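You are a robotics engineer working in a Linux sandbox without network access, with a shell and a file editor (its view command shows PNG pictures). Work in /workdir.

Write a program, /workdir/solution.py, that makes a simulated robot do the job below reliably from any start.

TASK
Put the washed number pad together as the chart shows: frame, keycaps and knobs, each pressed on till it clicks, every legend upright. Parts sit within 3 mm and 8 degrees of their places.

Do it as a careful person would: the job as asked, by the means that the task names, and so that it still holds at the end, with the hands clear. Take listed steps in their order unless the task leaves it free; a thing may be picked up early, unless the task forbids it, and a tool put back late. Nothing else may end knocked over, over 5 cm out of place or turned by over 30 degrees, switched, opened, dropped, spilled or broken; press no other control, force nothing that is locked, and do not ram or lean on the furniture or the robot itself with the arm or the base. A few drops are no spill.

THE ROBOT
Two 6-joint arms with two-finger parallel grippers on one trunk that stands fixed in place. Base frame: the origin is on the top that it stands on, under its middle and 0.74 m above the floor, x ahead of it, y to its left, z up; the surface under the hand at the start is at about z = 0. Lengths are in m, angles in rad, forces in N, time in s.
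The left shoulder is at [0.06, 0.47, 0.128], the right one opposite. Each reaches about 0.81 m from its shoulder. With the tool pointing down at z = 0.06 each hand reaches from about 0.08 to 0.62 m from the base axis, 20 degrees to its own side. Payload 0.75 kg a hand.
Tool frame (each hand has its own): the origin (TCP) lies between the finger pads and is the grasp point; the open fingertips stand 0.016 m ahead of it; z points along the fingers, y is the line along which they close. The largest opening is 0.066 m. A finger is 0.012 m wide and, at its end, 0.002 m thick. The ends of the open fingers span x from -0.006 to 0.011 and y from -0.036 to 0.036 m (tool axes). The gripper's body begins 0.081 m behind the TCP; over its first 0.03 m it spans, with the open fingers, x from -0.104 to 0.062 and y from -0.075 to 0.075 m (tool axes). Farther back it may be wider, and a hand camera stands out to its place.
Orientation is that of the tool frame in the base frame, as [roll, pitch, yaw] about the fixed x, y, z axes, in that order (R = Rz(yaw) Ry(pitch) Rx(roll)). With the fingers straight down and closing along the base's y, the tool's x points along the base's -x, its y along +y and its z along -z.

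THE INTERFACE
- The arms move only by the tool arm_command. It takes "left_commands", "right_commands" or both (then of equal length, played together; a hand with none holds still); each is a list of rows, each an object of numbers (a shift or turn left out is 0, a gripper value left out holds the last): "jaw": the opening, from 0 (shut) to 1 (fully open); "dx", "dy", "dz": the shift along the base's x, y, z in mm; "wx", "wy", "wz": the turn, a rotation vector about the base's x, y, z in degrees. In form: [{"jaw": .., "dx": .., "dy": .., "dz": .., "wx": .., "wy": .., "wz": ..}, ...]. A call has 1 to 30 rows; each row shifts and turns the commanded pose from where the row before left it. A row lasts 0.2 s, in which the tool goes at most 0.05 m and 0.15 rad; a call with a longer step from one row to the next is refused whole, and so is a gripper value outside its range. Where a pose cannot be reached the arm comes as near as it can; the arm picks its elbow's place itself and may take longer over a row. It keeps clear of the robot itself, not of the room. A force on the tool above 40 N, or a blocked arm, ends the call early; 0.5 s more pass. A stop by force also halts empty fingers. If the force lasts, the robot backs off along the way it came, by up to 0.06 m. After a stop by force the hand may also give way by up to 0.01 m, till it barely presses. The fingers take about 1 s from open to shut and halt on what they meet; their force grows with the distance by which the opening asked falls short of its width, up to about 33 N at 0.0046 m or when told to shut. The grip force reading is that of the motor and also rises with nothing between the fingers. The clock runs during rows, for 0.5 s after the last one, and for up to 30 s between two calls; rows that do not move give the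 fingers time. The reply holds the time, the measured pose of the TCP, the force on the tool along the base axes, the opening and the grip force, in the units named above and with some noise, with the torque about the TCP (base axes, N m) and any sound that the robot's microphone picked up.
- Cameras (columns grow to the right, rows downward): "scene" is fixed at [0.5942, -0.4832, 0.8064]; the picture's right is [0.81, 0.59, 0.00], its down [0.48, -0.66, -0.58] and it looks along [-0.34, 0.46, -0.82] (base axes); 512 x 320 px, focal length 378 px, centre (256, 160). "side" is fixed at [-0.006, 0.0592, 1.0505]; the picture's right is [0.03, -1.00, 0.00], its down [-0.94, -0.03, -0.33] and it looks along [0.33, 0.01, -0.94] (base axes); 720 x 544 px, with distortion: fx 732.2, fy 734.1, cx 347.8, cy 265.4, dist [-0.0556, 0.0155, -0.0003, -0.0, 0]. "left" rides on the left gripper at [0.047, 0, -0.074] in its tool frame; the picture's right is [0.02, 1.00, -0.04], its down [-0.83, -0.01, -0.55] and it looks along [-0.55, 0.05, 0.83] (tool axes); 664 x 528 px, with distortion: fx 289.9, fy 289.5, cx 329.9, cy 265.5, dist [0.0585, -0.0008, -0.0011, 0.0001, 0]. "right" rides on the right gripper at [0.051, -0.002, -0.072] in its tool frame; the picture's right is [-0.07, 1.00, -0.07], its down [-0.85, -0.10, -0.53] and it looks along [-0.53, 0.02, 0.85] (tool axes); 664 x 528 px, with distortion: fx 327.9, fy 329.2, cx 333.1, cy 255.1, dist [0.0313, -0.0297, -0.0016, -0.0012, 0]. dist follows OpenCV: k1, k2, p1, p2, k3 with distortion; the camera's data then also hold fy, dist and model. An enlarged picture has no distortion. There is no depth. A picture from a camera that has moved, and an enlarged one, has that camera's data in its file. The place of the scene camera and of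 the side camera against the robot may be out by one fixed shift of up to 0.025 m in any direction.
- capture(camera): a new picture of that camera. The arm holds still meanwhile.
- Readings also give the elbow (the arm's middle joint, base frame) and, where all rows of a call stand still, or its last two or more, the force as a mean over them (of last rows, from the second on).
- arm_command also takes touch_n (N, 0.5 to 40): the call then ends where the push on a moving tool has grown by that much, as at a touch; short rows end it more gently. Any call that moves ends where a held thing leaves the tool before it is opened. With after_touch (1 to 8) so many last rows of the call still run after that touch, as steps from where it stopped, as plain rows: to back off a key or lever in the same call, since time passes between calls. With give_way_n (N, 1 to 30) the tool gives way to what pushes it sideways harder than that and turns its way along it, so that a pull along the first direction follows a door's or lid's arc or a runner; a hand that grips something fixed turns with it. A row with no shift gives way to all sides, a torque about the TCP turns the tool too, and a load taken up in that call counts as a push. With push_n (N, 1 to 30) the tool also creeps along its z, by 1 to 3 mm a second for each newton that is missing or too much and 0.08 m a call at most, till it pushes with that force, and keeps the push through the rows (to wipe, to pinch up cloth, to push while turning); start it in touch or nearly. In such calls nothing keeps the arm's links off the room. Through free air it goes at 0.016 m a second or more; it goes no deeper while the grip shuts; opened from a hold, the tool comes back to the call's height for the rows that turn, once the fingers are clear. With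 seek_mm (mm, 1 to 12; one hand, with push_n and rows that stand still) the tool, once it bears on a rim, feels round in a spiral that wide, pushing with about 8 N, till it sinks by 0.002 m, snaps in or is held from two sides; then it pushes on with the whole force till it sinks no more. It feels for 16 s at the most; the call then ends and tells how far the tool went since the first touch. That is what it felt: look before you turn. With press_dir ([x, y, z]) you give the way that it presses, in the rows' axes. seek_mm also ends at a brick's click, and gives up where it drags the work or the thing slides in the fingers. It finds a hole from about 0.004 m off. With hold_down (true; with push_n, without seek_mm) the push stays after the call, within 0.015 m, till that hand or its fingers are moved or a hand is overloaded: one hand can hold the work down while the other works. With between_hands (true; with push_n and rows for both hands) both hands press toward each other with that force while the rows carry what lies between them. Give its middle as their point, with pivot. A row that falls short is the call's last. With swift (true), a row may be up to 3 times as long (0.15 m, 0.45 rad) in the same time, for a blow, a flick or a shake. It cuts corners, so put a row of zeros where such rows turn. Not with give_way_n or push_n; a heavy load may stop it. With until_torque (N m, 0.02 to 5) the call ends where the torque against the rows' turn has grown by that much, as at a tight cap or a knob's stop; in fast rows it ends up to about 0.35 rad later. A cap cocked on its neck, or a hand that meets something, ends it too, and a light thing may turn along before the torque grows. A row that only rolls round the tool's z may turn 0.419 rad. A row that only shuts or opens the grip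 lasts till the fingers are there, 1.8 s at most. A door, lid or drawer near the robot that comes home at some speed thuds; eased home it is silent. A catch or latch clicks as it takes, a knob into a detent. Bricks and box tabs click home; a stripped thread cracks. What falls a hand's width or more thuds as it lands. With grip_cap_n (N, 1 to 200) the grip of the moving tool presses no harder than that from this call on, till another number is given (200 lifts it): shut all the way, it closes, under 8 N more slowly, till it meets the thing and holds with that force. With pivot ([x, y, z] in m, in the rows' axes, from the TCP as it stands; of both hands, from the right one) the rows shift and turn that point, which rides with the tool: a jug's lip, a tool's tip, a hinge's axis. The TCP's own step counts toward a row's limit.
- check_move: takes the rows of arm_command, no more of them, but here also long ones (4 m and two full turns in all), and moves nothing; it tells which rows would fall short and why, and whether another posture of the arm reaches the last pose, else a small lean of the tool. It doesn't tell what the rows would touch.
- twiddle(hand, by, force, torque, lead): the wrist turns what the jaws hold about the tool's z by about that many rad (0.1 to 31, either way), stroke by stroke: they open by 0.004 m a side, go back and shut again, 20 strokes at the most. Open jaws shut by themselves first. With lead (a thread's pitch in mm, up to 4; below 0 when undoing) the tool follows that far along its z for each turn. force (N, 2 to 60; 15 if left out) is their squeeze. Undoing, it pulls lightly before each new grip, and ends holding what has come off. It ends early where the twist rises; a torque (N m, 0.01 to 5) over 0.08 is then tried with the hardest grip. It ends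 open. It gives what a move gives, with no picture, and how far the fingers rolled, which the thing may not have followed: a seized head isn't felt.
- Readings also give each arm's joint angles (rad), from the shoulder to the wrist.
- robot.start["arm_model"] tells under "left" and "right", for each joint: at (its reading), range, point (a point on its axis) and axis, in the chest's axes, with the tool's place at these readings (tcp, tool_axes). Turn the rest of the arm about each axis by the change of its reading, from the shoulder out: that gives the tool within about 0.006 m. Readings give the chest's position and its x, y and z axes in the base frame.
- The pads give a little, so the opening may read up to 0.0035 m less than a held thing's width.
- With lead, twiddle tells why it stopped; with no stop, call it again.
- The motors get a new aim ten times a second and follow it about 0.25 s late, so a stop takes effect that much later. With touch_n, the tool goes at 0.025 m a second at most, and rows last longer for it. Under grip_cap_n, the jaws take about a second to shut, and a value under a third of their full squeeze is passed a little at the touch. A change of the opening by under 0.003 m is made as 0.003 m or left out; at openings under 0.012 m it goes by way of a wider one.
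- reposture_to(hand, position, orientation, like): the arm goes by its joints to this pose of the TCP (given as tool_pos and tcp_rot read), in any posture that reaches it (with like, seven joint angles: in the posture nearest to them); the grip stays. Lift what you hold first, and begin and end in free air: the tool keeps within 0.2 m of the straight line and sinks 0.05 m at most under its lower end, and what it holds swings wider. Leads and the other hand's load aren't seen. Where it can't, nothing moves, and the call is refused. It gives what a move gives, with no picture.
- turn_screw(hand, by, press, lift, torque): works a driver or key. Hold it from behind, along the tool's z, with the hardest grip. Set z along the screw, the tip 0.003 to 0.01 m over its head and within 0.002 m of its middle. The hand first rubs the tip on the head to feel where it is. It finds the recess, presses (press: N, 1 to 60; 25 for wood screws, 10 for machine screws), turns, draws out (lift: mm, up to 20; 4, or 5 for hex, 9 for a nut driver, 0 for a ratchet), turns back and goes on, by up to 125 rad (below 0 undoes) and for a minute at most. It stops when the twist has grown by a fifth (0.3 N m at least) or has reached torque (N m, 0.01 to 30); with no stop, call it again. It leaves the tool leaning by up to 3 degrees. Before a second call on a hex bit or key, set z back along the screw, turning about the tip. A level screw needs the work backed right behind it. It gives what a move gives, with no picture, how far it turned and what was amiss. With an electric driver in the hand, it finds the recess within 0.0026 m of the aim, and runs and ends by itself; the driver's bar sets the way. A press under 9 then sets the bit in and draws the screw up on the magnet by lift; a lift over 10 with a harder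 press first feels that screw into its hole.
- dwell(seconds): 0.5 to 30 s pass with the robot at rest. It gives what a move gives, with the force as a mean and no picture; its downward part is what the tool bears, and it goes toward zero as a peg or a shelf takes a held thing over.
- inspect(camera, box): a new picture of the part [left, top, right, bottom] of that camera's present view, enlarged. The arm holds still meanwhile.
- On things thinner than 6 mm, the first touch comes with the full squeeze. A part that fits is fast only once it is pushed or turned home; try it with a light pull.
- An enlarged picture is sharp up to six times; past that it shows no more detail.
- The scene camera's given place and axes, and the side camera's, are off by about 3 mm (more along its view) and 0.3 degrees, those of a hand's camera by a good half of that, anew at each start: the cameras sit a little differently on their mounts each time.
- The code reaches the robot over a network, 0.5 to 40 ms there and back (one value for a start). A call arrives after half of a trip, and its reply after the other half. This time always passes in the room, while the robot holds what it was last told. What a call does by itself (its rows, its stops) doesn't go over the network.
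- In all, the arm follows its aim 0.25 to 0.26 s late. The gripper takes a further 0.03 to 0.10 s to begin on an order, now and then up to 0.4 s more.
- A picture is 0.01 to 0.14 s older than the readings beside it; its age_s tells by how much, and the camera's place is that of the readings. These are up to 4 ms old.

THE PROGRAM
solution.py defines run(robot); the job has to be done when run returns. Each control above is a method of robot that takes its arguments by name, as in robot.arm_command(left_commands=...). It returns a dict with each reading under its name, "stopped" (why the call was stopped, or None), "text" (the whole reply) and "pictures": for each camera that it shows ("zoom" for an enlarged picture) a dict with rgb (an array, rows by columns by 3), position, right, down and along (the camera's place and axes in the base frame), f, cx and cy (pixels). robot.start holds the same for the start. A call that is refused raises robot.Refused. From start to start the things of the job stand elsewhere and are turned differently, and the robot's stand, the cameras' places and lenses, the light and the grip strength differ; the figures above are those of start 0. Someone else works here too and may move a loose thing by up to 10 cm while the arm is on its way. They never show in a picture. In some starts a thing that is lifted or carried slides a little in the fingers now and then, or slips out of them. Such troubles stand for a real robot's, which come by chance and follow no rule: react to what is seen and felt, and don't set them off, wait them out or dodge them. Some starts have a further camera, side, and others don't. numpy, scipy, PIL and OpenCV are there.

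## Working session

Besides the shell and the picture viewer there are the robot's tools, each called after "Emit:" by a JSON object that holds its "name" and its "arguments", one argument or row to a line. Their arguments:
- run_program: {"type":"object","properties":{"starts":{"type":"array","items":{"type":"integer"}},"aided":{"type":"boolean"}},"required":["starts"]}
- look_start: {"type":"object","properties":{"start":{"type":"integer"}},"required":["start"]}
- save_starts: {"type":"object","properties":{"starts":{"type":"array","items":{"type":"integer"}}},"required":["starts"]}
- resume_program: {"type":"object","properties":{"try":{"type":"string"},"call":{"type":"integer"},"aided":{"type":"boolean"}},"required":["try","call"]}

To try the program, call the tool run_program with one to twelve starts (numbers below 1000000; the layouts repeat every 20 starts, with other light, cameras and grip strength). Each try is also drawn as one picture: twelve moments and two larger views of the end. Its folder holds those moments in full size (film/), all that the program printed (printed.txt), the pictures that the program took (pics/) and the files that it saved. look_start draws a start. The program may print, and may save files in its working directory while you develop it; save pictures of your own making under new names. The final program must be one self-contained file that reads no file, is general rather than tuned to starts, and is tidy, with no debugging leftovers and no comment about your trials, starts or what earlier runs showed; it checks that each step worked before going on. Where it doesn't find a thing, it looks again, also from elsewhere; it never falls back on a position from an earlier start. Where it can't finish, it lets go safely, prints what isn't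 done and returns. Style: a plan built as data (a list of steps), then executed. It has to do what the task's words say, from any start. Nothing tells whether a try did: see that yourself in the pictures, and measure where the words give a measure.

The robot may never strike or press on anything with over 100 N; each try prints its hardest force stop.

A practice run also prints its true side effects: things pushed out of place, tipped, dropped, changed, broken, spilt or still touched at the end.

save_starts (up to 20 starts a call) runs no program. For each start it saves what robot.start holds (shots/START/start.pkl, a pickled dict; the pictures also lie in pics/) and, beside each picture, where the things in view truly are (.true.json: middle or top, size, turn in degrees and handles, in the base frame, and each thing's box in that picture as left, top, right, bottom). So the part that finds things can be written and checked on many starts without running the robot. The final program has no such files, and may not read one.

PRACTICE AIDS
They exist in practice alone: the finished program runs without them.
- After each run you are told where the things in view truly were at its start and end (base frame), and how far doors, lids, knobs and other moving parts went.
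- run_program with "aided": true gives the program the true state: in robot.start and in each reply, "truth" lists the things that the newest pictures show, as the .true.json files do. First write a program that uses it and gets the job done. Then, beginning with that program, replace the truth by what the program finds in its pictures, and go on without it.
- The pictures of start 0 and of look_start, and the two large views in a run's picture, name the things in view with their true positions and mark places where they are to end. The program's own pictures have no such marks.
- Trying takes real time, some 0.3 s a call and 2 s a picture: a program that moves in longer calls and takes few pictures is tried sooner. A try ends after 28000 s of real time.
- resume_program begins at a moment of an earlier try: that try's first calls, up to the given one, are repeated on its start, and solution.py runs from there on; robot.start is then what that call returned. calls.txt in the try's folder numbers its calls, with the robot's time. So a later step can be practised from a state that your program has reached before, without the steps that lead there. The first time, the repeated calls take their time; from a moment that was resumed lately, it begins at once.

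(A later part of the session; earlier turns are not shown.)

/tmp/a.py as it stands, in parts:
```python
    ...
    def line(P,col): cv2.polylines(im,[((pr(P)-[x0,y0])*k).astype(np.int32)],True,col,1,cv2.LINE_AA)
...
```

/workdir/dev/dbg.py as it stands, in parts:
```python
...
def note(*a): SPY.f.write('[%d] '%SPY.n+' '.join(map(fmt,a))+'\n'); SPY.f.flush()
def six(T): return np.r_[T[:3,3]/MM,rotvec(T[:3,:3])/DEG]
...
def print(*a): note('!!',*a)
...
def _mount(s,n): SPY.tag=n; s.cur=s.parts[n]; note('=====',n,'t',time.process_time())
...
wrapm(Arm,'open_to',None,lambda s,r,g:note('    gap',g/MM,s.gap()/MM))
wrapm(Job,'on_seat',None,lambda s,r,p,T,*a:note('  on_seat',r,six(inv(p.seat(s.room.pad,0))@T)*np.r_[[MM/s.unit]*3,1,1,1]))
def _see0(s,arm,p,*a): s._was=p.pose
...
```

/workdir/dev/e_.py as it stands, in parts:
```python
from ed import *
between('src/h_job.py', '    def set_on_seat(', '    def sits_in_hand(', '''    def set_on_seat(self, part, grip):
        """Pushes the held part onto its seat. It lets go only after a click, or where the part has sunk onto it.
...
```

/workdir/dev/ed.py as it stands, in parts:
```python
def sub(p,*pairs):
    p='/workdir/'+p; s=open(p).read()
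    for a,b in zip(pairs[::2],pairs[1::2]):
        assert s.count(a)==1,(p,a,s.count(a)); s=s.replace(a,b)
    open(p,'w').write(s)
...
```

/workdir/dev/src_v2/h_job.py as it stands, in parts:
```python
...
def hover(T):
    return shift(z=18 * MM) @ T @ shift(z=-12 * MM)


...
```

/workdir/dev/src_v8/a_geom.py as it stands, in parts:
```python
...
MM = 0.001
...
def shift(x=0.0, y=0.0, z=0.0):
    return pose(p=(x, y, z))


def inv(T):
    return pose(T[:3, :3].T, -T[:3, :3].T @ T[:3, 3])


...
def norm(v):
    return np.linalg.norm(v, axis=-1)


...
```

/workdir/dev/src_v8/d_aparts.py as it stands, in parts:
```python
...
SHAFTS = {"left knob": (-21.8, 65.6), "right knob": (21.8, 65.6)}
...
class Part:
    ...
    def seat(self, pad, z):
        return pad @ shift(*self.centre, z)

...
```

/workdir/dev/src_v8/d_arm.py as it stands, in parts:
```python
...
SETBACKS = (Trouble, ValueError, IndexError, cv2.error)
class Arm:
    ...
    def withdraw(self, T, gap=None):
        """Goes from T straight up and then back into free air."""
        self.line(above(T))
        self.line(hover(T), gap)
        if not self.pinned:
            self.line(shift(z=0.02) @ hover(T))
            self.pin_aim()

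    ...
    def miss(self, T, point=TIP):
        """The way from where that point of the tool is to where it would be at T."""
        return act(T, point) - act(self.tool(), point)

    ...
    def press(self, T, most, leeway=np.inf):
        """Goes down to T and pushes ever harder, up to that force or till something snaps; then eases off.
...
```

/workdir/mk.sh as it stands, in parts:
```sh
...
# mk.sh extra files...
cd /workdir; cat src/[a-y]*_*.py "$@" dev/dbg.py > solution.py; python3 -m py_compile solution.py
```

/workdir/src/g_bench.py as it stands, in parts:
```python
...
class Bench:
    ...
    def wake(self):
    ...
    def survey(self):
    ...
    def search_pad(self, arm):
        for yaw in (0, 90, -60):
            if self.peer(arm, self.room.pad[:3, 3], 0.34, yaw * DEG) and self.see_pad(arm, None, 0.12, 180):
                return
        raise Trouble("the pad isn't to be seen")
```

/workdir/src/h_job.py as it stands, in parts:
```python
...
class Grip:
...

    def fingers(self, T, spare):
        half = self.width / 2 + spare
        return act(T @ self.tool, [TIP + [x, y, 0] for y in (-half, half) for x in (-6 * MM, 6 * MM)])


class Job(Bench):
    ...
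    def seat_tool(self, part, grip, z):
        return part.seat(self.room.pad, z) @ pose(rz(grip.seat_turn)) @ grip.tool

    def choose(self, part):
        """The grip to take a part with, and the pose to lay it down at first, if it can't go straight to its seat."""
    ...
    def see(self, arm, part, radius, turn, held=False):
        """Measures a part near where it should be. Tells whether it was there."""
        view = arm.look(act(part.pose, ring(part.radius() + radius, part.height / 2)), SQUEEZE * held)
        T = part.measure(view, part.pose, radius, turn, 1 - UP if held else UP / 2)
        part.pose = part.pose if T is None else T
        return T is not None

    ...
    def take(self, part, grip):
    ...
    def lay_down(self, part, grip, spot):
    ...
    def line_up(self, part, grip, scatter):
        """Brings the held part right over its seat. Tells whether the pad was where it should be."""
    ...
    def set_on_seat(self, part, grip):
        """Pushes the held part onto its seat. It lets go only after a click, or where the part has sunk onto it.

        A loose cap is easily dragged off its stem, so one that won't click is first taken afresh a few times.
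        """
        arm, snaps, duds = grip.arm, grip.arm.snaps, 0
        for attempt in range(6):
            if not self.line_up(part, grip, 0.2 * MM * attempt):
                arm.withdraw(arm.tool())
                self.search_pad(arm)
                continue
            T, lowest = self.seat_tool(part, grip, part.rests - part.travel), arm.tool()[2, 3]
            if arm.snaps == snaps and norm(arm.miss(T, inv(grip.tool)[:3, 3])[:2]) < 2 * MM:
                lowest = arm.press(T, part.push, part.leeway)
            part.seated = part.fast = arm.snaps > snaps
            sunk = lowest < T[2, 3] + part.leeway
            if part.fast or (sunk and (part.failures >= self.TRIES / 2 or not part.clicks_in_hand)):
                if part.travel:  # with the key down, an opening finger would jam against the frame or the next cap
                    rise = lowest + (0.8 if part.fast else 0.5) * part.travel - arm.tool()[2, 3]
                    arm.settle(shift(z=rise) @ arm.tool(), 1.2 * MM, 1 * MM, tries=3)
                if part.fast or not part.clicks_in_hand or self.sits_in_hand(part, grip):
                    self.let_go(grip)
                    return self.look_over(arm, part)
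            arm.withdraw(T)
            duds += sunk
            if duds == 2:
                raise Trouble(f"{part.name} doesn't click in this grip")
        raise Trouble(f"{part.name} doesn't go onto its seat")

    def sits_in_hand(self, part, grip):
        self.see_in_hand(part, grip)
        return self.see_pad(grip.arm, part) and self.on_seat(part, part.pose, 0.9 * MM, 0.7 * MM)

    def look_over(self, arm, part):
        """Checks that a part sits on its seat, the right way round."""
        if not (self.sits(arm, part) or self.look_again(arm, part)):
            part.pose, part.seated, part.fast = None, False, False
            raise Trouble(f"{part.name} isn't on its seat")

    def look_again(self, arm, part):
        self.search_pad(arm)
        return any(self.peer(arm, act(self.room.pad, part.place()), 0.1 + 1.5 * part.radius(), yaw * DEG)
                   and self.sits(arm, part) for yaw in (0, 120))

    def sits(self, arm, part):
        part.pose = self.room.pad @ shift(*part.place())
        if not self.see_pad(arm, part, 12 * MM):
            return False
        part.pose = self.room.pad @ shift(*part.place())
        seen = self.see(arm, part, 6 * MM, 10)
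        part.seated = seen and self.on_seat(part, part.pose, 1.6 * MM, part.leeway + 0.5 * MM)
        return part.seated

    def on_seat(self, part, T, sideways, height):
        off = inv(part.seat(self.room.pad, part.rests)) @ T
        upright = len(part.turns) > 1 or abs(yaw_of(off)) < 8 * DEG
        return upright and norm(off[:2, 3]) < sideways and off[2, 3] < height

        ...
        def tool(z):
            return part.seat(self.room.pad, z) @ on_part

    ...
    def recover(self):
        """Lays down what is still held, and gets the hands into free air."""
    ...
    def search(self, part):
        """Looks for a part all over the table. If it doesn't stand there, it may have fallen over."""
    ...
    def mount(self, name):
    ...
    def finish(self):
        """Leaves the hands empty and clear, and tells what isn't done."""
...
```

```bash
cd /workdir; python3 - <<'E'
import glob,re,numpy as np
out={'knob':[],'frame':[],'cap':[]}
for f in sorted(glob.glob('/workdir/runs/0[23][0-9]_*/notes.txt')):
    if int(f.split('/')[-2][:3])<26: continue
    cur=None;held=False;snap=False
    for l in open(f):
        if '=====' in l: cur=l.split('=====')[1].split(' t ')[0].strip()
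        if ' held ' in l: held=True; snap=False
        if re.search(r'gap [1-9]',l): held=False
        if 'snap' in l: snap=True
        m=re.search(r'pressed \[(.*?)\]',l)
        if m and held and not snap and 'pad' in prev:
            v=np.array(m.group(1).split(),float); out['knob' if 'knob' in cur else cur if cur=='frame' else 'cap'].append((round(float(np.hypot(*v[:2])),1),f.split('/')[-2],l.strip()[:50]))
        if ' pad ' in l or ' see ' in l: prev=l
for k,o in out.items():
    o.sort(reverse=True); print(k,len(o),np.percentile([x[0] for x in o],[50,90,95]))
    for x in o[:6]: print('  ',x)
E
grep -n "\[13[5-9][0-9]\]" runs/031_start40/notes.txt | head -30 | cut -c1-150;  grep -n "\[13[6-9][0-9]\]" runs/034_start64/notes.txt | cut -c1-150
```

```text
knob 68 [0.4 0.7 0.9]
   (7.0, '031_start40', '[1360]     pressed [6.9 1.4 10.0] F [-18.5 -0.5 -3')
   (5.5, '034_start64', '[1355]     pressed [4.6 3.1 1.9] F [-7.5 -0.2 -2.1')
   (1.3, '034_start59', '[1229]     pressed [1.2 0.4 3.4] F [-11.1 0.3 -1.2')
   (0.9, '031_start46', '[1178]     pressed [0.6 -0.7 -0.3] F [19.6 1.0 9.2')
   (0.9, '030_start57', '[1086]     pressed [0.9 0.1 -0.7] F [-2.4 0.4 0.1]')
   (0.8, '032_start56', '[1447]     pressed [-0.6 -0.5 -0.5] F [-3.1 -0.1 -')
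frame 37 [0.6  1.04 1.22]
   (1.7, '030_start44', '[157]     pressed [1.6 0.5 4.3] F [-19.9 -1.0 -4.9')
   (1.3, '031_start50', '[145]     pressed [0.5 1.2 0.8] F [6.5 -0.5 1.8] d')
   (1.2, '031_start42', '[150]     pressed [1.1 0.4 -1.1] F [-8.3 0.6 2.1] ')
   (1.1, '031_start48', '[148]     pressed [1.0 -0.5 -0.8] F [-6.7 -0.7 -0.')
   (1.0, '032_start77', '[187]     pressed [-1.0 0.1 0.6] F [-7.3 -1.2 -5.2')
   (1.0, '031_start49', '[148]     pressed [0.9 -0.5 2.7] F [-1.7 -0.4 -1.1')
cap 323 [0.6  2.1  3.59]
   (8.8, '033_start57', '[6850]     pressed [8.2 3.3 14.2] F [-6.3 -2.4 2.5')
   (8.1, '033_start57', '[7237]     pressed [8.0 1.4 11.7] F [9.5 -1.3 6.5]')
   (7.6, '033_start57', '[3750]     pressed [6.9 3.1 13.9] F [7.2 -1.0 7.0]')
   (7.1, '033_start57', '[3990]     pressed [6.9 1.6 13.7] F [17.4 -0.2 8.7')
   (7.1, '033_start57', '[3580]     pressed [6.5 2.8 13.9] F [20.8 2.0 8.5]')
   (6.9, '033_start57', '[3602]     pressed [6.4 2.5 14.4] F [-2.9 -0.8 3.6')
894:[1350]    pad True [0.6 -1.4 0.0 -0.1 0.1 -0.2] share 0.87
895:[1351]     settle [-0.8 -0.5 0.0] -> [-0.8 -0.5 0.0] [0.1 0.2 -0.6] 0
896:[1352]    see True [0.0 0.0 0.1 0.0 0.0 0.0] share 0.87
897:[1352]    held [0.3 0.7 5.6] roll -0.28
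898:[1353]    pad True [0.1 0.1 0.4 0.1 -0.0 0.1] share 0.87
899:[1357]     settle [-0.8 -0.4 -2.1] -> [0.1 -0.2 -0.6] [-0.2 -0.7 -0.6] 4
900:[1359]     bear 4 [4.3 1.5 6.4] F [-3.0 -0.4 12.6]
901:[1360]     pressed [6.9 1.4 10.0] F [-18.5 -0.5 -3.4] drift [0.0 0.6 -0.8 0.1 0.1 0.0]
902:[1365]    see True [-0.0 -0.1 -0.1 0.0 0.0 0.0] share 0.83
903:[1365]    held [0.3 0.7 5.7] roll -0.28
904:[1366]    pad True [-0.0 0.0 -0.3 -0.2 -0.0 0.0] share 0.90
905:[1367]     settle [-0.3 1.2 -1.4] -> [-0.3 1.2 -1.4] [0.2 -0.0 0.1] 0
906:[1368]    see True [0.0 0.0 0.1 0.0 0.0 0.0] share 0.84
907:[1368]    held [0.3 0.7 5.6] roll -0.28
908:[1369]    pad True [-0.1 -0.1 0.3 0.2 0.0 -0.1] share 0.88
909:[1370]     settle [-0.4 0.9 -3.4] -> [0.3 -0.1 0.3] [0.2 -0.0 -0.0] 1
910:[1372]     bear 4 [-0.2 0.2 -1.3] F [-11.2 -0.0 3.0]
911:[1373]     pressed [-0.0 -0.1 -1.3] F [17.7 -0.1 3.5] drift [0.1 -0.1 0.3 -0.4 -0.1 -0.1]
912:[1374]     gap 19.90 20.40
913:[1378]    pad True [0.0 -0.5 -0.2 -0.2 0.1 0.0] share 0.85
914:[1379]    see True [-0.2 -0.3 -0.6 0.0 0.0 0.0] share 0.73
915:[1379]   on_seat True [-0.2 -0.3 10.3 0.0 0.0 0.0]
916:[1382]    pad True [-0.2 0.1 0.1 0.0 -0.1 -0.0] share 0.80
917:[1384]     settle [-0.7 0.4 -3.5] -> [-0.2 -0.7 0.5] [0.1 0.0 -0.1] 1
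918:[1386]     bear 4 [-1.1 -0.7 -1.5] F [3.9 0.4 8.9]
919:[1387]     bear 9 [-0.9 -0.6 -1.6] F [10.7 0.4 17.8]
920:[1388]    arm_command None ['heard: snap']
921:[1388]     bear 14 [-1.1 -0.3 -2.7] F [-1.5 -0.6 16.8]
922:[1389]     pressed [-1.1 -0.4 -2.8] F [17.0 0.3 4.8] drift [0.0 0.0 -0.0 -0.3 0.1 0.0]
923:[1392]    pad True [0.2 0.1 -0.2 0.1 0.1 0.1] share 0.82
774:[1364]    pad True [0.6 -0.3 -0.3 0.2 -0.2 0.1] share 0.81
775:[1365]    see False [0.0 0.0 0.0 0.0 0.0 0.0] share 0.28
776:[1369]    pad True [3.5 -1.3 -2.6 0.2 -0.2 0.1] share 0.79
777:[1373]    pad True [-3.0 1.3 3.0 -0.4 0.1 -0.2] share 0.80
778:[1374]    see True [-5.4 -7.5 -0.0 0.0 0.0 0.0] share 0.41
779:[1374]   on_seat False [-5.7 -8.1 10.9 0.0 0.0 0.0]
780:[1378]    pad True [-0.0 1.0 -0.9 0.1 -0.1 0.1] share 0.88
781:[1379]    see True [-6.4 -4.2 0.0 0.0 0.0 0.0] share 0.31
782:[1379]   on_seat False [-6.9 -4.5 10.9 0.0 0.0 0.0]
783:[1379] !! right knob isn't on its seat
```

```bash
cd /workdir/dev; cp -r ../src src_v9; cat > /tmp/e.py <<'E'
from ed import *
sub('src/h_job.py','''    def fingers(self, T, spare):
''','''    def aside(self, T):
        """How far the held part is to the side of where it would be with the tool at T."""
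        return norm(self.arm.miss(T, inv(self.tool)[:3, 3])[:2])

    def fingers(self, T, spare):
''','''            if arm.snaps == snaps and norm(arm.miss(T, inv(grip.tool)[:3, 3])[:2]) < 2 * MM:
''','''            if arm.snaps == snaps and grip.aside(T) < 2 * MM:
''','''            sunk = lowest < T[2, 3] + part.leeway
''','''            sunk = lowest < T[2, 3] + part.leeway and grip.aside(T) < 3 * MM
''','''        """Checks that a part sits on its seat, the right way round."""
        if not (self.sits(arm, part) or self.look_again(arm, part)):
            part.pose, part.seated, part.fast = None, False, False
''','''        """Checks that a part sits on its seat, the right way round. If it stands loose beside it, notes where."""
        if not (self.sits(arm, part) or self.look_again(arm, part)):
            loose = not part.fast and self.see(arm, part, 20 * MM, 45) and not self.on_seat(part, 4 * MM, np.inf)
            part.pose, part.seated, part.fast = part.pose if loose else None, False, False
''','''self.on_seat(part, part.pose, 0.9 * MM, 0.7 * MM)''','''self.on_seat(part, 0.9 * MM, 0.7 * MM)''',
'''self.on_seat(part, part.pose, 1.6 * MM,''','''self.on_seat(part, 1.6 * MM,''',
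'''    def on_seat(self, part, T, sideways, height):
        off = inv(part.seat(self.room.pad, part.rests)) @ T
''','''    def on_seat(self, part, sideways, height):
        off = inv(part.seat(self.room.pad, part.rests)) @ part.pose
''')
sub('dev/dbg.py',"lambda s,r,p,T,*a:note('  on_seat',r,six(inv(p.seat(s.room.pad,0))@T)","lambda s,r,p,*a:note('  on_seat',r,six(inv(p.seat(s.room.pad,0))@p.pose)")
E
PYTHONPATH=. python3 /tmp/e.py; python3 show.py 034_start64 3 600 1346 1347 1365 1374 1379 1378; (python3 snap.py 034_start64 1363 2>&1 | tail -3)
```

```text
(no output)
```

View /workdir/v/m.png

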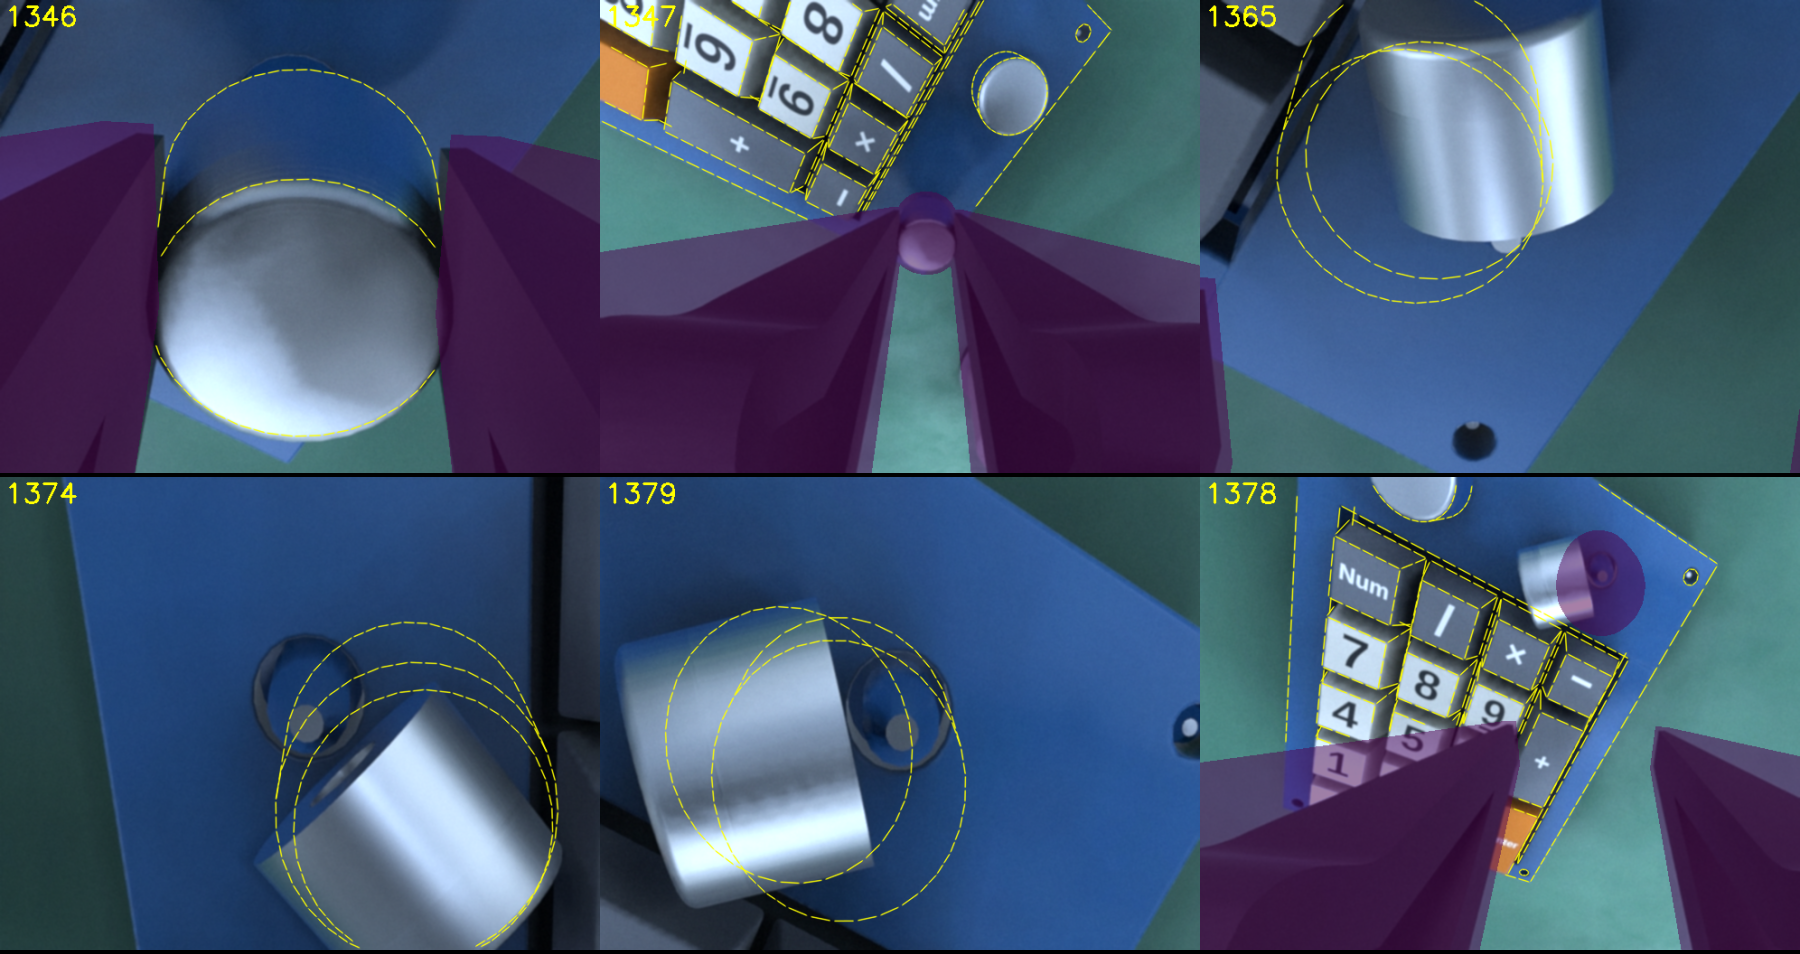

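```bash
cd /workdir; ls dev/state_034* 2>/dev/null; git -C /workdir status 2>/dev/null | head -1; grep -n "def aside" -A3 src/h_job.py; cat > dev/x41.py <<'E'
def run(robot):
    import builtins
    J=Job(robot); J.wake(); J.survey(); J.mount('frame')
    res={0:[],1:[]}
    try:
      for name in SHAFTS:
        p=J.parts[name]; _mount(J,name)
        while True:
            g,spot=J.choose(p); J.take(p,g)
            if spot is None: break
            J.lay_down(p,g,spot)
        arm=g.arm
        for k in range(20):
            v=k%2; p.approach=np.array([[(21,18.5)],[(21,18),(0,15)]][v])*J.unit
            try:
                arm.line(shift(*J.random.uniform(-.015,.015,2),.01)@hover(J.seat_tool(p,g,2*MM)))
                note('CYCLE',v)
                if not J.line_up(p,g,0.9*MM): arm.withdraw(arm.tool()); J.search_pad(arm); continue
                T=J.seat_tool(p,g,p.rests+1.5*MM); low=arm.tool()[2,3]
                if g.aside(T)<2*MM: low=arm.press(T,0,p.leeway)
                ok=low<T[2,3]+2*MM and g.aside(T)<3*MM
                note('RESULT',v,ok,(low-T[2,3])/MM,g.aside(T)/MM); res[v].append(int(ok))
                arm.withdraw(T)
            except SETBACKS as e:
                note('RESULT',v,'trouble',e); res[v].append(0); break
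        J.recover()
    except SETBACKS as e: builtins.print(e)
    builtins.print({v:(sum(r),len(r)) for v,r in res.items()})
    J.finish()
E
bash mk.sh dev/x41.py
```

```text
dev/state_034_start64_1363.py
17:    def aside(self, T):
18-        """How far the held part is to the side of where it would be with the tool at T."""
19-        return norm(self.arm.miss(T, inv(self.tool)[:3, 3])[:2])
20-
```

Emit:
{"name": "run_program", "arguments": {
  "starts": [64,40,59,46,57,66],
  "aided": true
}}

```text
start 64: the program ran to its end; ended at 1069 s after 1480 calls; force stops 0; side effects: none; picture: runs/037_start64/film.png
truly, at the start (base frame, m): number pad middle [0.198, -0.027, 0.014], turned 105.0 degrees; top frame middle [0.289, 0.126, 0.0], turned -79.0 degrees; num lock keycap middle [0.152, -0.139, 0.002], turned -42.0 degrees; divide keycap middle [0.369, 0.022, 0.002], turned -162.0 degrees; times keycap middle [0.213, 0.346, 0.002], turned 71.0 degrees; minus keycap middle [0.239, 0.295, 0.002], turned -11.0 degrees; seven keycap middle [0.204, -0.318, 0.002], turned -177.0 degrees; eight keycap middle [0.223, -0.263, 0.002], turned -175.0 degrees; nine keycap middle [0.367, -0.111, 0.002], turned -131.0 degrees; plus keycap middle [0.206, -0.405, 0.002], turned 90.0 degrees; four keycap middle [0.303, -0.109, 0.002], turned 173.0 degrees; five keycap middle [0.386, -0.311, 0.002], turned -9.0 degrees; six keycap middle [0.334, -0.129, 0.002], turned 85.0 degrees; one keycap middle [0.094, -0.248, 0.002], turned -166.0 degrees; two keycap middle [0.178, 0.23, 0.002], turned 43.0 degrees; three keycap middle [0.319, 0.038, 0.002], turned 89.0 degrees
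truly, at the end (base frame, m): number pad middle [0.195, -0.017, 0.014], turned 94.0 degrees; top frame middle [0.195, -0.017, 0.02], turned 95.0 degrees; num lock keycap middle [0.152, -0.139, 0.002], turned -42.0 degrees; divide keycap middle [0.369, 0.022, 0.002], turned -162.0 degrees; times keycap middle [0.213, 0.346, 0.002], turned 71.0 degrees; minus keycap middle [0.239, 0.295, 0.002], turned -11.0 degrees; seven keycap middle [0.204, -0.318, 0.002], turned -177.0 degrees; eight keycap middle [0.223, -0.263, 0.002], turned -175.0 degrees; nine keycap middle [0.367, -0.111, 0.002], turned -131.0 degrees; plus keycap middle [0.206, -0.405, 0.002], turned 90.0 degrees; four keycap middle [0.303, -0.109, 0.002], turned 173.0 degrees; five keycap middle [0.386, -0.311, 0.002], turned -9.0 degrees; six keycap middle [0.334, -0.129, 0.002], turned 85.0 degrees; one keycap middle [0.094, -0.248, 0.002], turned -166.0 degrees; two keycap middle [0.178, 0.23, 0.002], turned 43.0 degrees; three keycap middle [0.319, 0.038, 0.002], turned 89.0 degrees
{0: (16, 20), 1: (19, 20)}
not fast ['Num', '/', 'x', '7', '8', '9', '4', '5', '6', '1', '2', '3', '0', 'Del', '-', '+', 'Enter', 'left knob', 'right knob']

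start 40: the program ran to its end; ended at 733 s after 652 calls; force stops 0; side effects: none; picture: runs/037_start40/film.png
truly, at the start (base frame, m): number pad middle [0.43, 0.009, 0.019], turned -7.0 degrees; top frame middle [0.482, 0.345, 0.004], turned -153.0 degrees; num lock keycap middle [0.47, -0.195, 0.006], turned -10.0 degrees; divide keycap middle [0.313, 0.26, 0.006], turned 16.0 degrees; times keycap middle [0.332, -0.15, 0.006], turned -154.0 degrees; minus keycap middle [0.211, -0.18, 0.006], turned 72.0 degrees; seven keycap middle [0.422, -0.269, 0.006], turned -101.0 degrees; eight keycap middle [0.274, -0.046, 0.006], turned 155.0 degrees; nine keycap middle [0.323, 0.206, 0.006], turned 76.0 degrees; plus keycap middle [0.432, -0.133, 0.006], turned -164.0 degrees; four keycap middle [0.135, 0.372, 0.006], turned -36.0 degrees; five keycap middle [0.426, -0.311, 0.006], turned 9.0 degrees; six keycap middle [0.099, -0.069, 0.006], turned 157.0 degrees; one keycap middle [0.16, -0.241, 0.006], turned -111.0 degrees; two keycap middle [0.273, 0.105, 0.006], turned -130.0 degrees; three keycap middle [0.316, 0.139, 0.006], turned 134.0 degrees
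truly, at the end (base frame, m): number pad middle [0.428, 0.01, 0.019], turned -5.0 degrees; top frame middle [0.428, 0.01, 0.026], turned -5.0 degrees; num lock keycap middle [0.47, -0.195, 0.006], turned -10.0 degrees; divide keycap middle [0.313, 0.26, 0.006], turned 16.0 degrees; times keycap middle [0.332, -0.15, 0.006], turned -154.0 degrees; minus keycap middle [0.211, -0.18, 0.006], turned 72.0 degrees; seven keycap middle [0.422, -0.269, 0.006], turned -101.0 degrees; eight keycap middle [0.274, -0.046, 0.006], turned 155.0 degrees; nine keycap middle [0.323, 0.206, 0.006], turned 76.0 degrees; plus keycap middle [0.432, -0.133, 0.006], turned -164.0 degrees; four keycap middle [0.135, 0.372, 0.006], turned -36.0 degrees; five keycap middle [0.426, -0.311, 0.006], turned 9.0 degrees; six keycap middle [0.099, -0.069, 0.006], turned 157.0 degrees; one keycap middle [0.16, -0.241, 0.006], turned -111.0 degrees; two keycap middle [0.273, 0.105, 0.006], turned -130.0 degrees; three keycap middle [0.316, 0.139, 0.006], turned 134.0 degrees
{0: (10, 11), 1: (9, 10)}
not fast ['Num', '/', 'x', '7', '8', '9', '4', '5', '6', '1', '2', '3', '0', 'Del', '-', '+', 'Enter', 'left knob', 'right knob']

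start 59: the program ran to its end; ended at 973 s after 952 calls; force stops 0; side effects: none; picture: runs/037_start59/film.png
truly, at the start (base frame, m): number pad middle [0.307, 0.074, 0.011], turned -160.0 degrees; top frame middle [0.342, 0.286, -0.005], turned 18.0 degrees; num lock keycap middle [0.176, -0.185, -0.002], turned -30.0 degrees; divide keycap middle [0.165, -0.075, -0.002], turned -33.0 degrees; times keycap middle [0.251, 0.19, -0.002], turned -77.0 degrees; minus keycap middle [0.18, 0.146, -0.002], turned -3.0 degrees; seven keycap middle [0.043, -0.173, -0.002], turned -19.0 degrees; eight keycap middle [0.237, -0.269, -0.002], turned 127.0 degrees; nine keycap middle [0.101, 0.23, -0.002], turned 51.0 degrees; plus keycap middle [0.425, -0.046, -0.002], turned 100.0 degrees; four keycap middle [0.399, 0.15, -0.002], turned 87.0 degrees; five keycap middle [0.358, -0.096, -0.002], turned -57.0 degrees; six keycap middle [0.095, 0.287, -0.002], turned -119.0 degrees; one keycap middle [0.061, 0.129, -0.002], turned -66.0 degrees; two keycap middle [0.412, -0.237, -0.002], turned -56.0 degrees; three keycap middle [0.195, 0.207, -0.002], turned 23.0 degrees
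truly, at the end (base frame, m): number pad middle [0.307, 0.075, 0.011], turned -160.0 degrees; top frame middle [0.307, 0.075, 0.017], turned -160.0 degrees; num lock keycap middle [0.176, -0.185, -0.002], turned -30.0 degrees; divide keycap middle [0.165, -0.075, -0.002], turned -33.0 degrees; times keycap middle [0.251, 0.19, -0.002], turned -77.0 degrees; minus keycap middle [0.18, 0.146, -0.002], turned -3.0 degrees; seven keycap middle [0.043, -0.173, -0.002], turned -19.0 degrees; eight keycap middle [0.237, -0.269, -0.002], turned 127.0 degrees; nine keycap middle [0.101, 0.23, -0.002], turned 51.0 degrees; plus keycap middle [0.425, -0.046, -0.002], turned 100.0 degrees; four keycap middle [0.399, 0.15, -0.002], turned 87.0 degrees; five keycap middle [0.358, -0.096, -0.002], turned -57.0 degrees; six keycap middle [0.095, 0.287, -0.002], turned -119.0 degrees; one keycap middle [0.061, 0.129, -0.002], turned -66.0 degrees; two keycap middle [0.412, -0.237, -0.002], turned -56.0 degrees; three keycap middle [0.195, 0.207, -0.002], turned 23.0 degrees
{0: (20, 20), 1: (19, 20)}
not fast ['Num', '/', 'x', '7', '8', '9', '4', '5', '6', '1', '2', '3', '0', 'Del', '-', '+', 'Enter', 'left knob', 'right knob']

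start 46: the program ran to its end; ended at 1052 s after 997 calls; force stops 0; side effects: none; picture: runs/037_start46/film.png
truly, at the start (base frame, m): number pad middle [0.37, 0.016, 0.018], turned -78.0 degrees; top frame middle [0.431, 0.198, 0.002], turned 125.0 degrees; num lock keycap middle [0.357, 0.354, 0.005], turned -135.0 degrees; divide keycap middle [0.27, 0.197, 0.005], turned -151.0 degrees; times keycap middle [0.457, -0.05, 0.005], turned -49.0 degrees; minus keycap middle [0.44, -0.217, 0.005], turned -69.0 degrees; seven keycap middle [0.209, 0.003, 0.005], turned -120.0 degrees; eight keycap middle [0.246, -0.066, 0.005], turned -163.0 degrees; nine keycap middle [0.317, -0.114, 0.005], turned -61.0 degrees; plus keycap middle [0.282, -0.334, 0.005], turned -43.0 degrees; four keycap middle [0.215, 0.275, 0.005], turned -56.0 degrees; five keycap middle [0.115, 0.28, 0.005], turned -9.0 degrees; six keycap middle [0.394, -0.106, 0.005], turned -93.0 degrees; one keycap middle [0.325, 0.139, 0.005], turned 138.0 degrees; two keycap middle [0.082, 0.202, 0.005], turned 161.0 degrees; three keycap middle [0.414, -0.174, 0.005], turned -121.0 degrees
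truly, at the end (base frame, m): number pad middle [0.369, 0.013, 0.018], turned -80.0 degrees; top frame middle [0.369, 0.013, 0.025], turned -80.0 degrees; num lock keycap middle [0.357, 0.354, 0.005], turned -135.0 degrees; divide keycap middle [0.27, 0.197, 0.005], turned -151.0 degrees; times keycap middle [0.457, -0.05, 0.005], turned -49.0 degrees; minus keycap middle [0.44, -0.217, 0.005], turned -69.0 degrees; seven keycap middle [0.209, 0.003, 0.005], turned -120.0 degrees; eight keycap middle [0.246, -0.066, 0.005], turned -163.0 degrees; nine keycap middle [0.317, -0.114, 0.005], turned -61.0 degrees; plus keycap middle [0.282, -0.334, 0.005], turned -43.0 degrees; four keycap middle [0.215, 0.275, 0.005], turned -56.0 degrees; five keycap middle [0.115, 0.28, 0.005], turned -9.0 degrees; six keycap middle [0.394, -0.106, 0.005], turned -93.0 degrees; one keycap middle [0.325, 0.139, 0.005], turned 138.0 degrees; two keycap middle [0.082, 0.202, 0.005], turned 161.0 degrees; three keycap middle [0.414, -0.174, 0.005], turned -121.0 degrees
{0: (18, 20), 1: (17, 20)}
not fast ['Num', '/', 'x', '7', '8', '9', '4', '5', '6', '1', '2', '3', '0', 'Del', '-', '+', 'Enter', 'left knob', 'right knob']

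start 57: the program ran to its end; ended at 672 s after 611 calls; force stops 0; side effects: none; picture: runs/037_start57/film.png
truly, at the start (base frame, m): number pad middle [0.355, -0.02, 0.01], turned 83.0 degrees; top frame middle [0.257, 0.216, -0.005], turned -180.0 degrees; num lock keycap middle [0.371, 0.293, -0.003], turned 110.0 degrees; divide keycap middle [0.23, -0.33, -0.003], turned -45.0 degrees; times keycap middle [0.331, -0.12, -0.003], turned 97.0 degrees; minus keycap middle [0.245, -0.009, -0.003], turned 128.0 degrees; seven keycap middle [0.142, -0.024, -0.003], turned -127.0 degrees; eight keycap middle [0.257, -0.424, -0.003], turned 53.0 degrees; nine keycap middle [0.086, -0.07, -0.003], turned -42.0 degrees; plus keycap middle [0.358, -0.169, -0.003], turned -15.0 degrees; four keycap middle [0.176, 0.003, -0.003], turned 30.0 degrees; five keycap middle [0.141, -0.3, -0.003], turned -126.0 degrees; six keycap middle [0.386, 0.186, -0.003], turned -166.0 degrees; one keycap middle [0.142, 0.212, -0.003], turned -41.0 degrees; two keycap middle [0.365, -0.33, -0.003], turned -16.0 degrees; three keycap middle [0.392, 0.366, -0.003], turned 66.0 degrees
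truly, at the end (base frame, m): number pad middle [0.354, -0.022, 0.01], turned 84.0 degrees; top frame middle [0.354, -0.022, 0.016], turned 84.0 degrees; num lock keycap middle [0.371, 0.293, -0.003], turned 110.0 degrees; divide keycap middle [0.23, -0.33, -0.003], turned -45.0 degrees; times keycap middle [0.331, -0.12, -0.003], turned 97.0 degrees; minus keycap middle [0.245, -0.009, -0.003], turned 128.0 degrees; seven keycap middle [0.142, -0.024, -0.003], turned -127.0 degrees; eight keycap middle [0.257, -0.424, -0.003], turned 53.0 degrees; nine keycap middle [0.086, -0.07, -0.003], turned -42.0 degrees; plus keycap middle [0.358, -0.169, -0.003], turned -15.0 degrees; four keycap middle [0.176, 0.003, -0.003], turned 30.0 degrees; five keycap middle [0.141, -0.3, -0.003], turned -126.0 degrees; six keycap middle [0.386, 0.186, -0.003], turned -166.0 degrees; one keycap middle [0.142, 0.212, -0.003], turned -41.0 degrees; two keycap middle [0.365, -0.33, -0.003], turned -16.0 degrees; three keycap middle [0.392, 0.366, -0.003], turned 66.0 degrees
{0: (10, 11), 1: (10, 10)}
not fast ['Num', '/', 'x', '7', '8', '9', '4', '5', '6', '1', '2', '3', '0', 'Del', '-', '+', 'Enter', 'left knob', 'right knob']

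start 66: the program ran to its end; ended at 270 s after 221 calls; force stops 0; side effects: none; picture: runs/037_start66/film.png
truly, at the start (base frame, m): number pad middle [0.37, 0.016, 0.018], turned -78.0 degrees; top frame middle [0.431, 0.198, 0.002], turned 125.0 degrees; num lock keycap middle [0.357, 0.354, 0.005], turned -135.0 degrees; divide keycap middle [0.27, 0.197, 0.005], turned -151.0 degrees; times keycap middle [0.457, -0.05, 0.005], turned -49.0 degrees; minus keycap middle [0.44, -0.217, 0.005], turned -69.0 degrees; seven keycap middle [0.209, 0.003, 0.005], turned -120.0 degrees; eight keycap middle [0.246, -0.066, 0.005], turned -163.0 degrees; nine keycap middle [0.317, -0.114, 0.005], turned -61.0 degrees; plus keycap middle [0.282, -0.334, 0.005], turned -43.0 degrees; four keycap middle [0.215, 0.275, 0.005], turned -56.0 degrees; five keycap middle [0.115, 0.28, 0.005], turned -9.0 degrees; six keycap middle [0.394, -0.106, 0.005], turned -93.0 degrees; one keycap middle [0.325, 0.139, 0.005], turned 138.0 degrees; two keycap middle [0.082, 0.202, 0.005], turned 161.0 degrees; three keycap middle [0.414, -0.174, 0.005], turned -121.0 degrees
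truly, at the end (base frame, m): number pad middle [0.37, 0.015, 0.018], turned -78.0 degrees; top frame middle [0.37, 0.015, 0.025], turned -78.0 degrees; num lock keycap middle [0.357, 0.354, 0.005], turned -135.0 degrees; divide keycap middle [0.27, 0.197, 0.005], turned -151.0 degrees; times keycap middle [0.457, -0.05, 0.005], turned -49.0 degrees; minus keycap middle [0.44, -0.217, 0.005], turned -69.0 degrees; seven keycap middle [0.209, 0.003, 0.005], turned -120.0 degrees; eight keycap middle [0.246, -0.066, 0.005], turned -163.0 degrees; nine keycap middle [0.317, -0.114, 0.005], turned -61.0 degrees; plus keycap middle [0.282, -0.334, 0.005], turned -43.0 degrees; four keycap middle [0.215, 0.275, 0.005], turned -56.0 degrees; five keycap middle [0.115, 0.28, 0.005], turned -9.0 degrees; six keycap middle [0.394, -0.106, 0.005], turned -93.0 degrees; one keycap middle [0.325, 0.139, 0.005], turned 138.0 degrees; two keycap middle [0.082, 0.202, 0.005], turned 161.0 degrees; three keycap middle [0.414, -0.174, 0.005], turned -121.0 degrees
left knob isn't where it was
{0: (0, 0), 1: (0, 0)}
not fast ['Num', '/', 'x', '7', '8', '9', '4', '5', '6', '1', '2', '3', '0', 'Del', '-', '+', 'Enter', 'left knob', 'right knob']
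```

```bash
cd /workdir; python3 - <<'E'
import glob,re
for f in sorted(glob.glob('/workdir/runs/037_*/notes.txt')):
    cyc=[]
    for l in open(f):
        if 'CYCLE' in l: cyc=[]
        cyc.append(l.strip())
        if 'RESULT' in l and 'True' not in l:
            print(f.split('/')[-2], l.strip()[:90])
            for c in [c for c in cyc if 'held' in c][-1:]+[c for c in cyc if 'settle' in c][-1:]+[c for c in cyc if 'bear' in c or 'heard' in c or 'slip' in c]: print('      ',c[:110])
E
```

```text
037_start40 [246] RESULT 0 trouble the left arm stopped: out of reach
       [243]    held [-0.5 -0.7 5.3] roll -0.41
       [241]     settle [0.0 0.6 -1.7] -> [-0.4 0.5 -0.1] [-0.5 -0.2 0.2] 3
       [188]     bear 2 [0.2 0.2 -0.4] F [4.7 -0.5 11.3]
       [201]     bear 4 [0.8 0.1 -0.0] F [6.5 -0.9 11.6]
       [202]     bear 9 [0.6 0.2 -0.4] F [17.0 -0.7 17.2]
       [203]    arm_command None ['heard: snap']
       [203]     bear 14 [0.4 0.2 -0.9] F [21.1 1.1 22.8]
       [225]     bear 2 [0.8 -0.2 1.5] F [5.7 0.2 13.7]
037_start40 [310] RESULT 1 False 3.93 1.72
       [304]    held [0.6 0.4 5.2] roll 0.45
       [307]     settle [0.1 -0.3 -2.5] -> [0.2 -0.0 -0.8] [0.2 0.2 0.0] 2
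       [309]     bear 0 [-0.5 -0.4 4.5] F [-11.9 0.3 -3.4]
037_start46 [271] RESULT 0 False 2.10 0.55
       [264]    held [0.1 -0.9 5.9] roll 0.39
       [268]     settle [-1.1 0.1 -4.6] -> [0.3 -0.5 1.3] [-0.1 -0.1 -0.0] 3
       [270]     bear 0 [-0.2 -0.6 2.2] F [-5.4 -0.2 3.6]
037_start46 [406] RESULT 1 False 4.56 1.60
       [401]    held [0.1 -0.9 6.0] roll 0.39
       [403]     settle [1.0 -0.3 -2.1] -> [0.3 -0.3 -0.4] [0.5 0.1 -0.4] 1
       [405]     bear 0 [1.1 0.2 4.6] F [-7.3 -0.6 1.0]
037_start46 [447] RESULT 1 False 5.32 1.27
       [437]    held [0.1 -0.8 5.9] roll 0.39
       [444]     settle [0.4 -0.5 -1.6] -> [-0.7 0.5 -1.9] [0.5 0.4 0.3] 6
       [446]     bear 0 [0.8 0.9 5.4] F [6.4 0.8 4.9]
037_start46 [482] RESULT 1 False 7.85 1.86
       [474]    held [0.1 -0.8 5.8] roll 0.39
       [479]     settle [0.4 -0.2 -2.5] -> [0.2 0.3 -0.2] [0.4 0.6 0.4] 4
       [481]     bear 0 [1.3 1.6 7.9] F [6.5 0.2 4.1]
037_start46 [699] RESULT 0 False 5.42 4.04
       [693]    held [-0.0 -0.2 5.5] roll -0.38
       [696]     settle [1.3 -0.5 -5.0] -> [0.2 0.2 0.2] [0.3 -0.3 -0.0] 2
       [698]     bear 0 [3.5 -1.7 5.4] F [13.7 1.1 13.7]
037_start57 [222] RESULT 0 trouble the right arm stopped: out of reach
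       [219]    held [0.2 0.1 4.9] roll -0.61
       [217]     settle [-0.5 -0.9 -2.7] -> [-0.6 0.2 -0.2] [-0.0 -0.8 -0.1] 1
       [183]     bear 2 [-0.4 -0.3 -1.2] F [-10.8 -0.3 5.0]
       [197]     bear 4 [0.3 -1.1 -0.6] F [17.1 -0.0 13.3]
       [198]     bear 9 [0.3 -1.0 -0.8] F [17.4 0.3 17.7]
       [199]     bear 14 [0.3 -1.0 -1.0] F [2.1 -0.2 19.1]
       [200]    arm_command None ['heard: snap']
       [200]     bear 19 [0.3 -0.8 -1.1] F [-0.1 -0.7 19.3]
037_start59 [836] RESULT 1 False 5.30 2.06
       [829]    held [-0.9 -0.6 5.2] roll 0.25
       [833]     settle [0.3 -0.2 -2.5] -> [0.3 -0.2 -0.0] [0.7 0.2 -0.4] 3
       [835]     bear 0 [1.7 1.0 5.3] F [-5.4 -0.4 2.3]
037_start64 [428] RESULT 0 False 2.74 0.72
       [417]    held [-0.1 -0.7 3.4] roll -0.42
       [422]     settle [-0.1 0.3 -2.1] -> [-0.0 -0.3 0.5] [0.2 -0.0 0.2] 4
       [426]     bear 0 [0.9 -0.3 2.7] F [7.4 0.4 4.5]
037_start64 [531] RESULT 1 False 2.77 1.19
       [512]    held [-0.1 -1.4 3.3] roll -0.42
       [525]     settle [-0.1 0.8 -3.1] -> [0.2 0.2 -1.0] [-0.4 -0.4 0.2] 12
       [529]     bear 0 [0.9 -0.7 2.8] F [3.6 -0.0 9.0]
037_start64 [738] RESULT 0 False 5.37 3.59
       [725]    held [-0.1 -0.9 3.6] roll -0.42
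       [732]     settle [-0.0 -0.8 -3.0] -> [0.4 0.1 -0.6] [0.5 -0.1 -0.0] 6
       [736]     bear 0 [3.3 1.3 5.3] F [11.0 0.2 12.2]
037_start64 [1076] RESULT 0 False 2.14 0.21
       [1067]    held [-0.4 0.5 4.1] roll -0.33
       [1070]     settle [-0.2 -1.0 -2.1] -> [-0.1 -0.4 1.1] [-0.4 -0.2 0.0] 2
       [1074]     bear 0 [1.4 -0.1 2.6] F [2.0 -0.1 6.8]
037_start64 [1376] RESULT 0 False 3.99 3.33
       [1365]    held [-0.4 0.4 3.9] roll -0.33
       [1370]     settle [1.3 -1.3 -0.7] -> [-0.2 0.4 -0.6] [-0.3 -0.1 0.0] 4
       [1374]     bear 0 [3.0 1.0 4.0] F [12.7 0.1 16.9]
```

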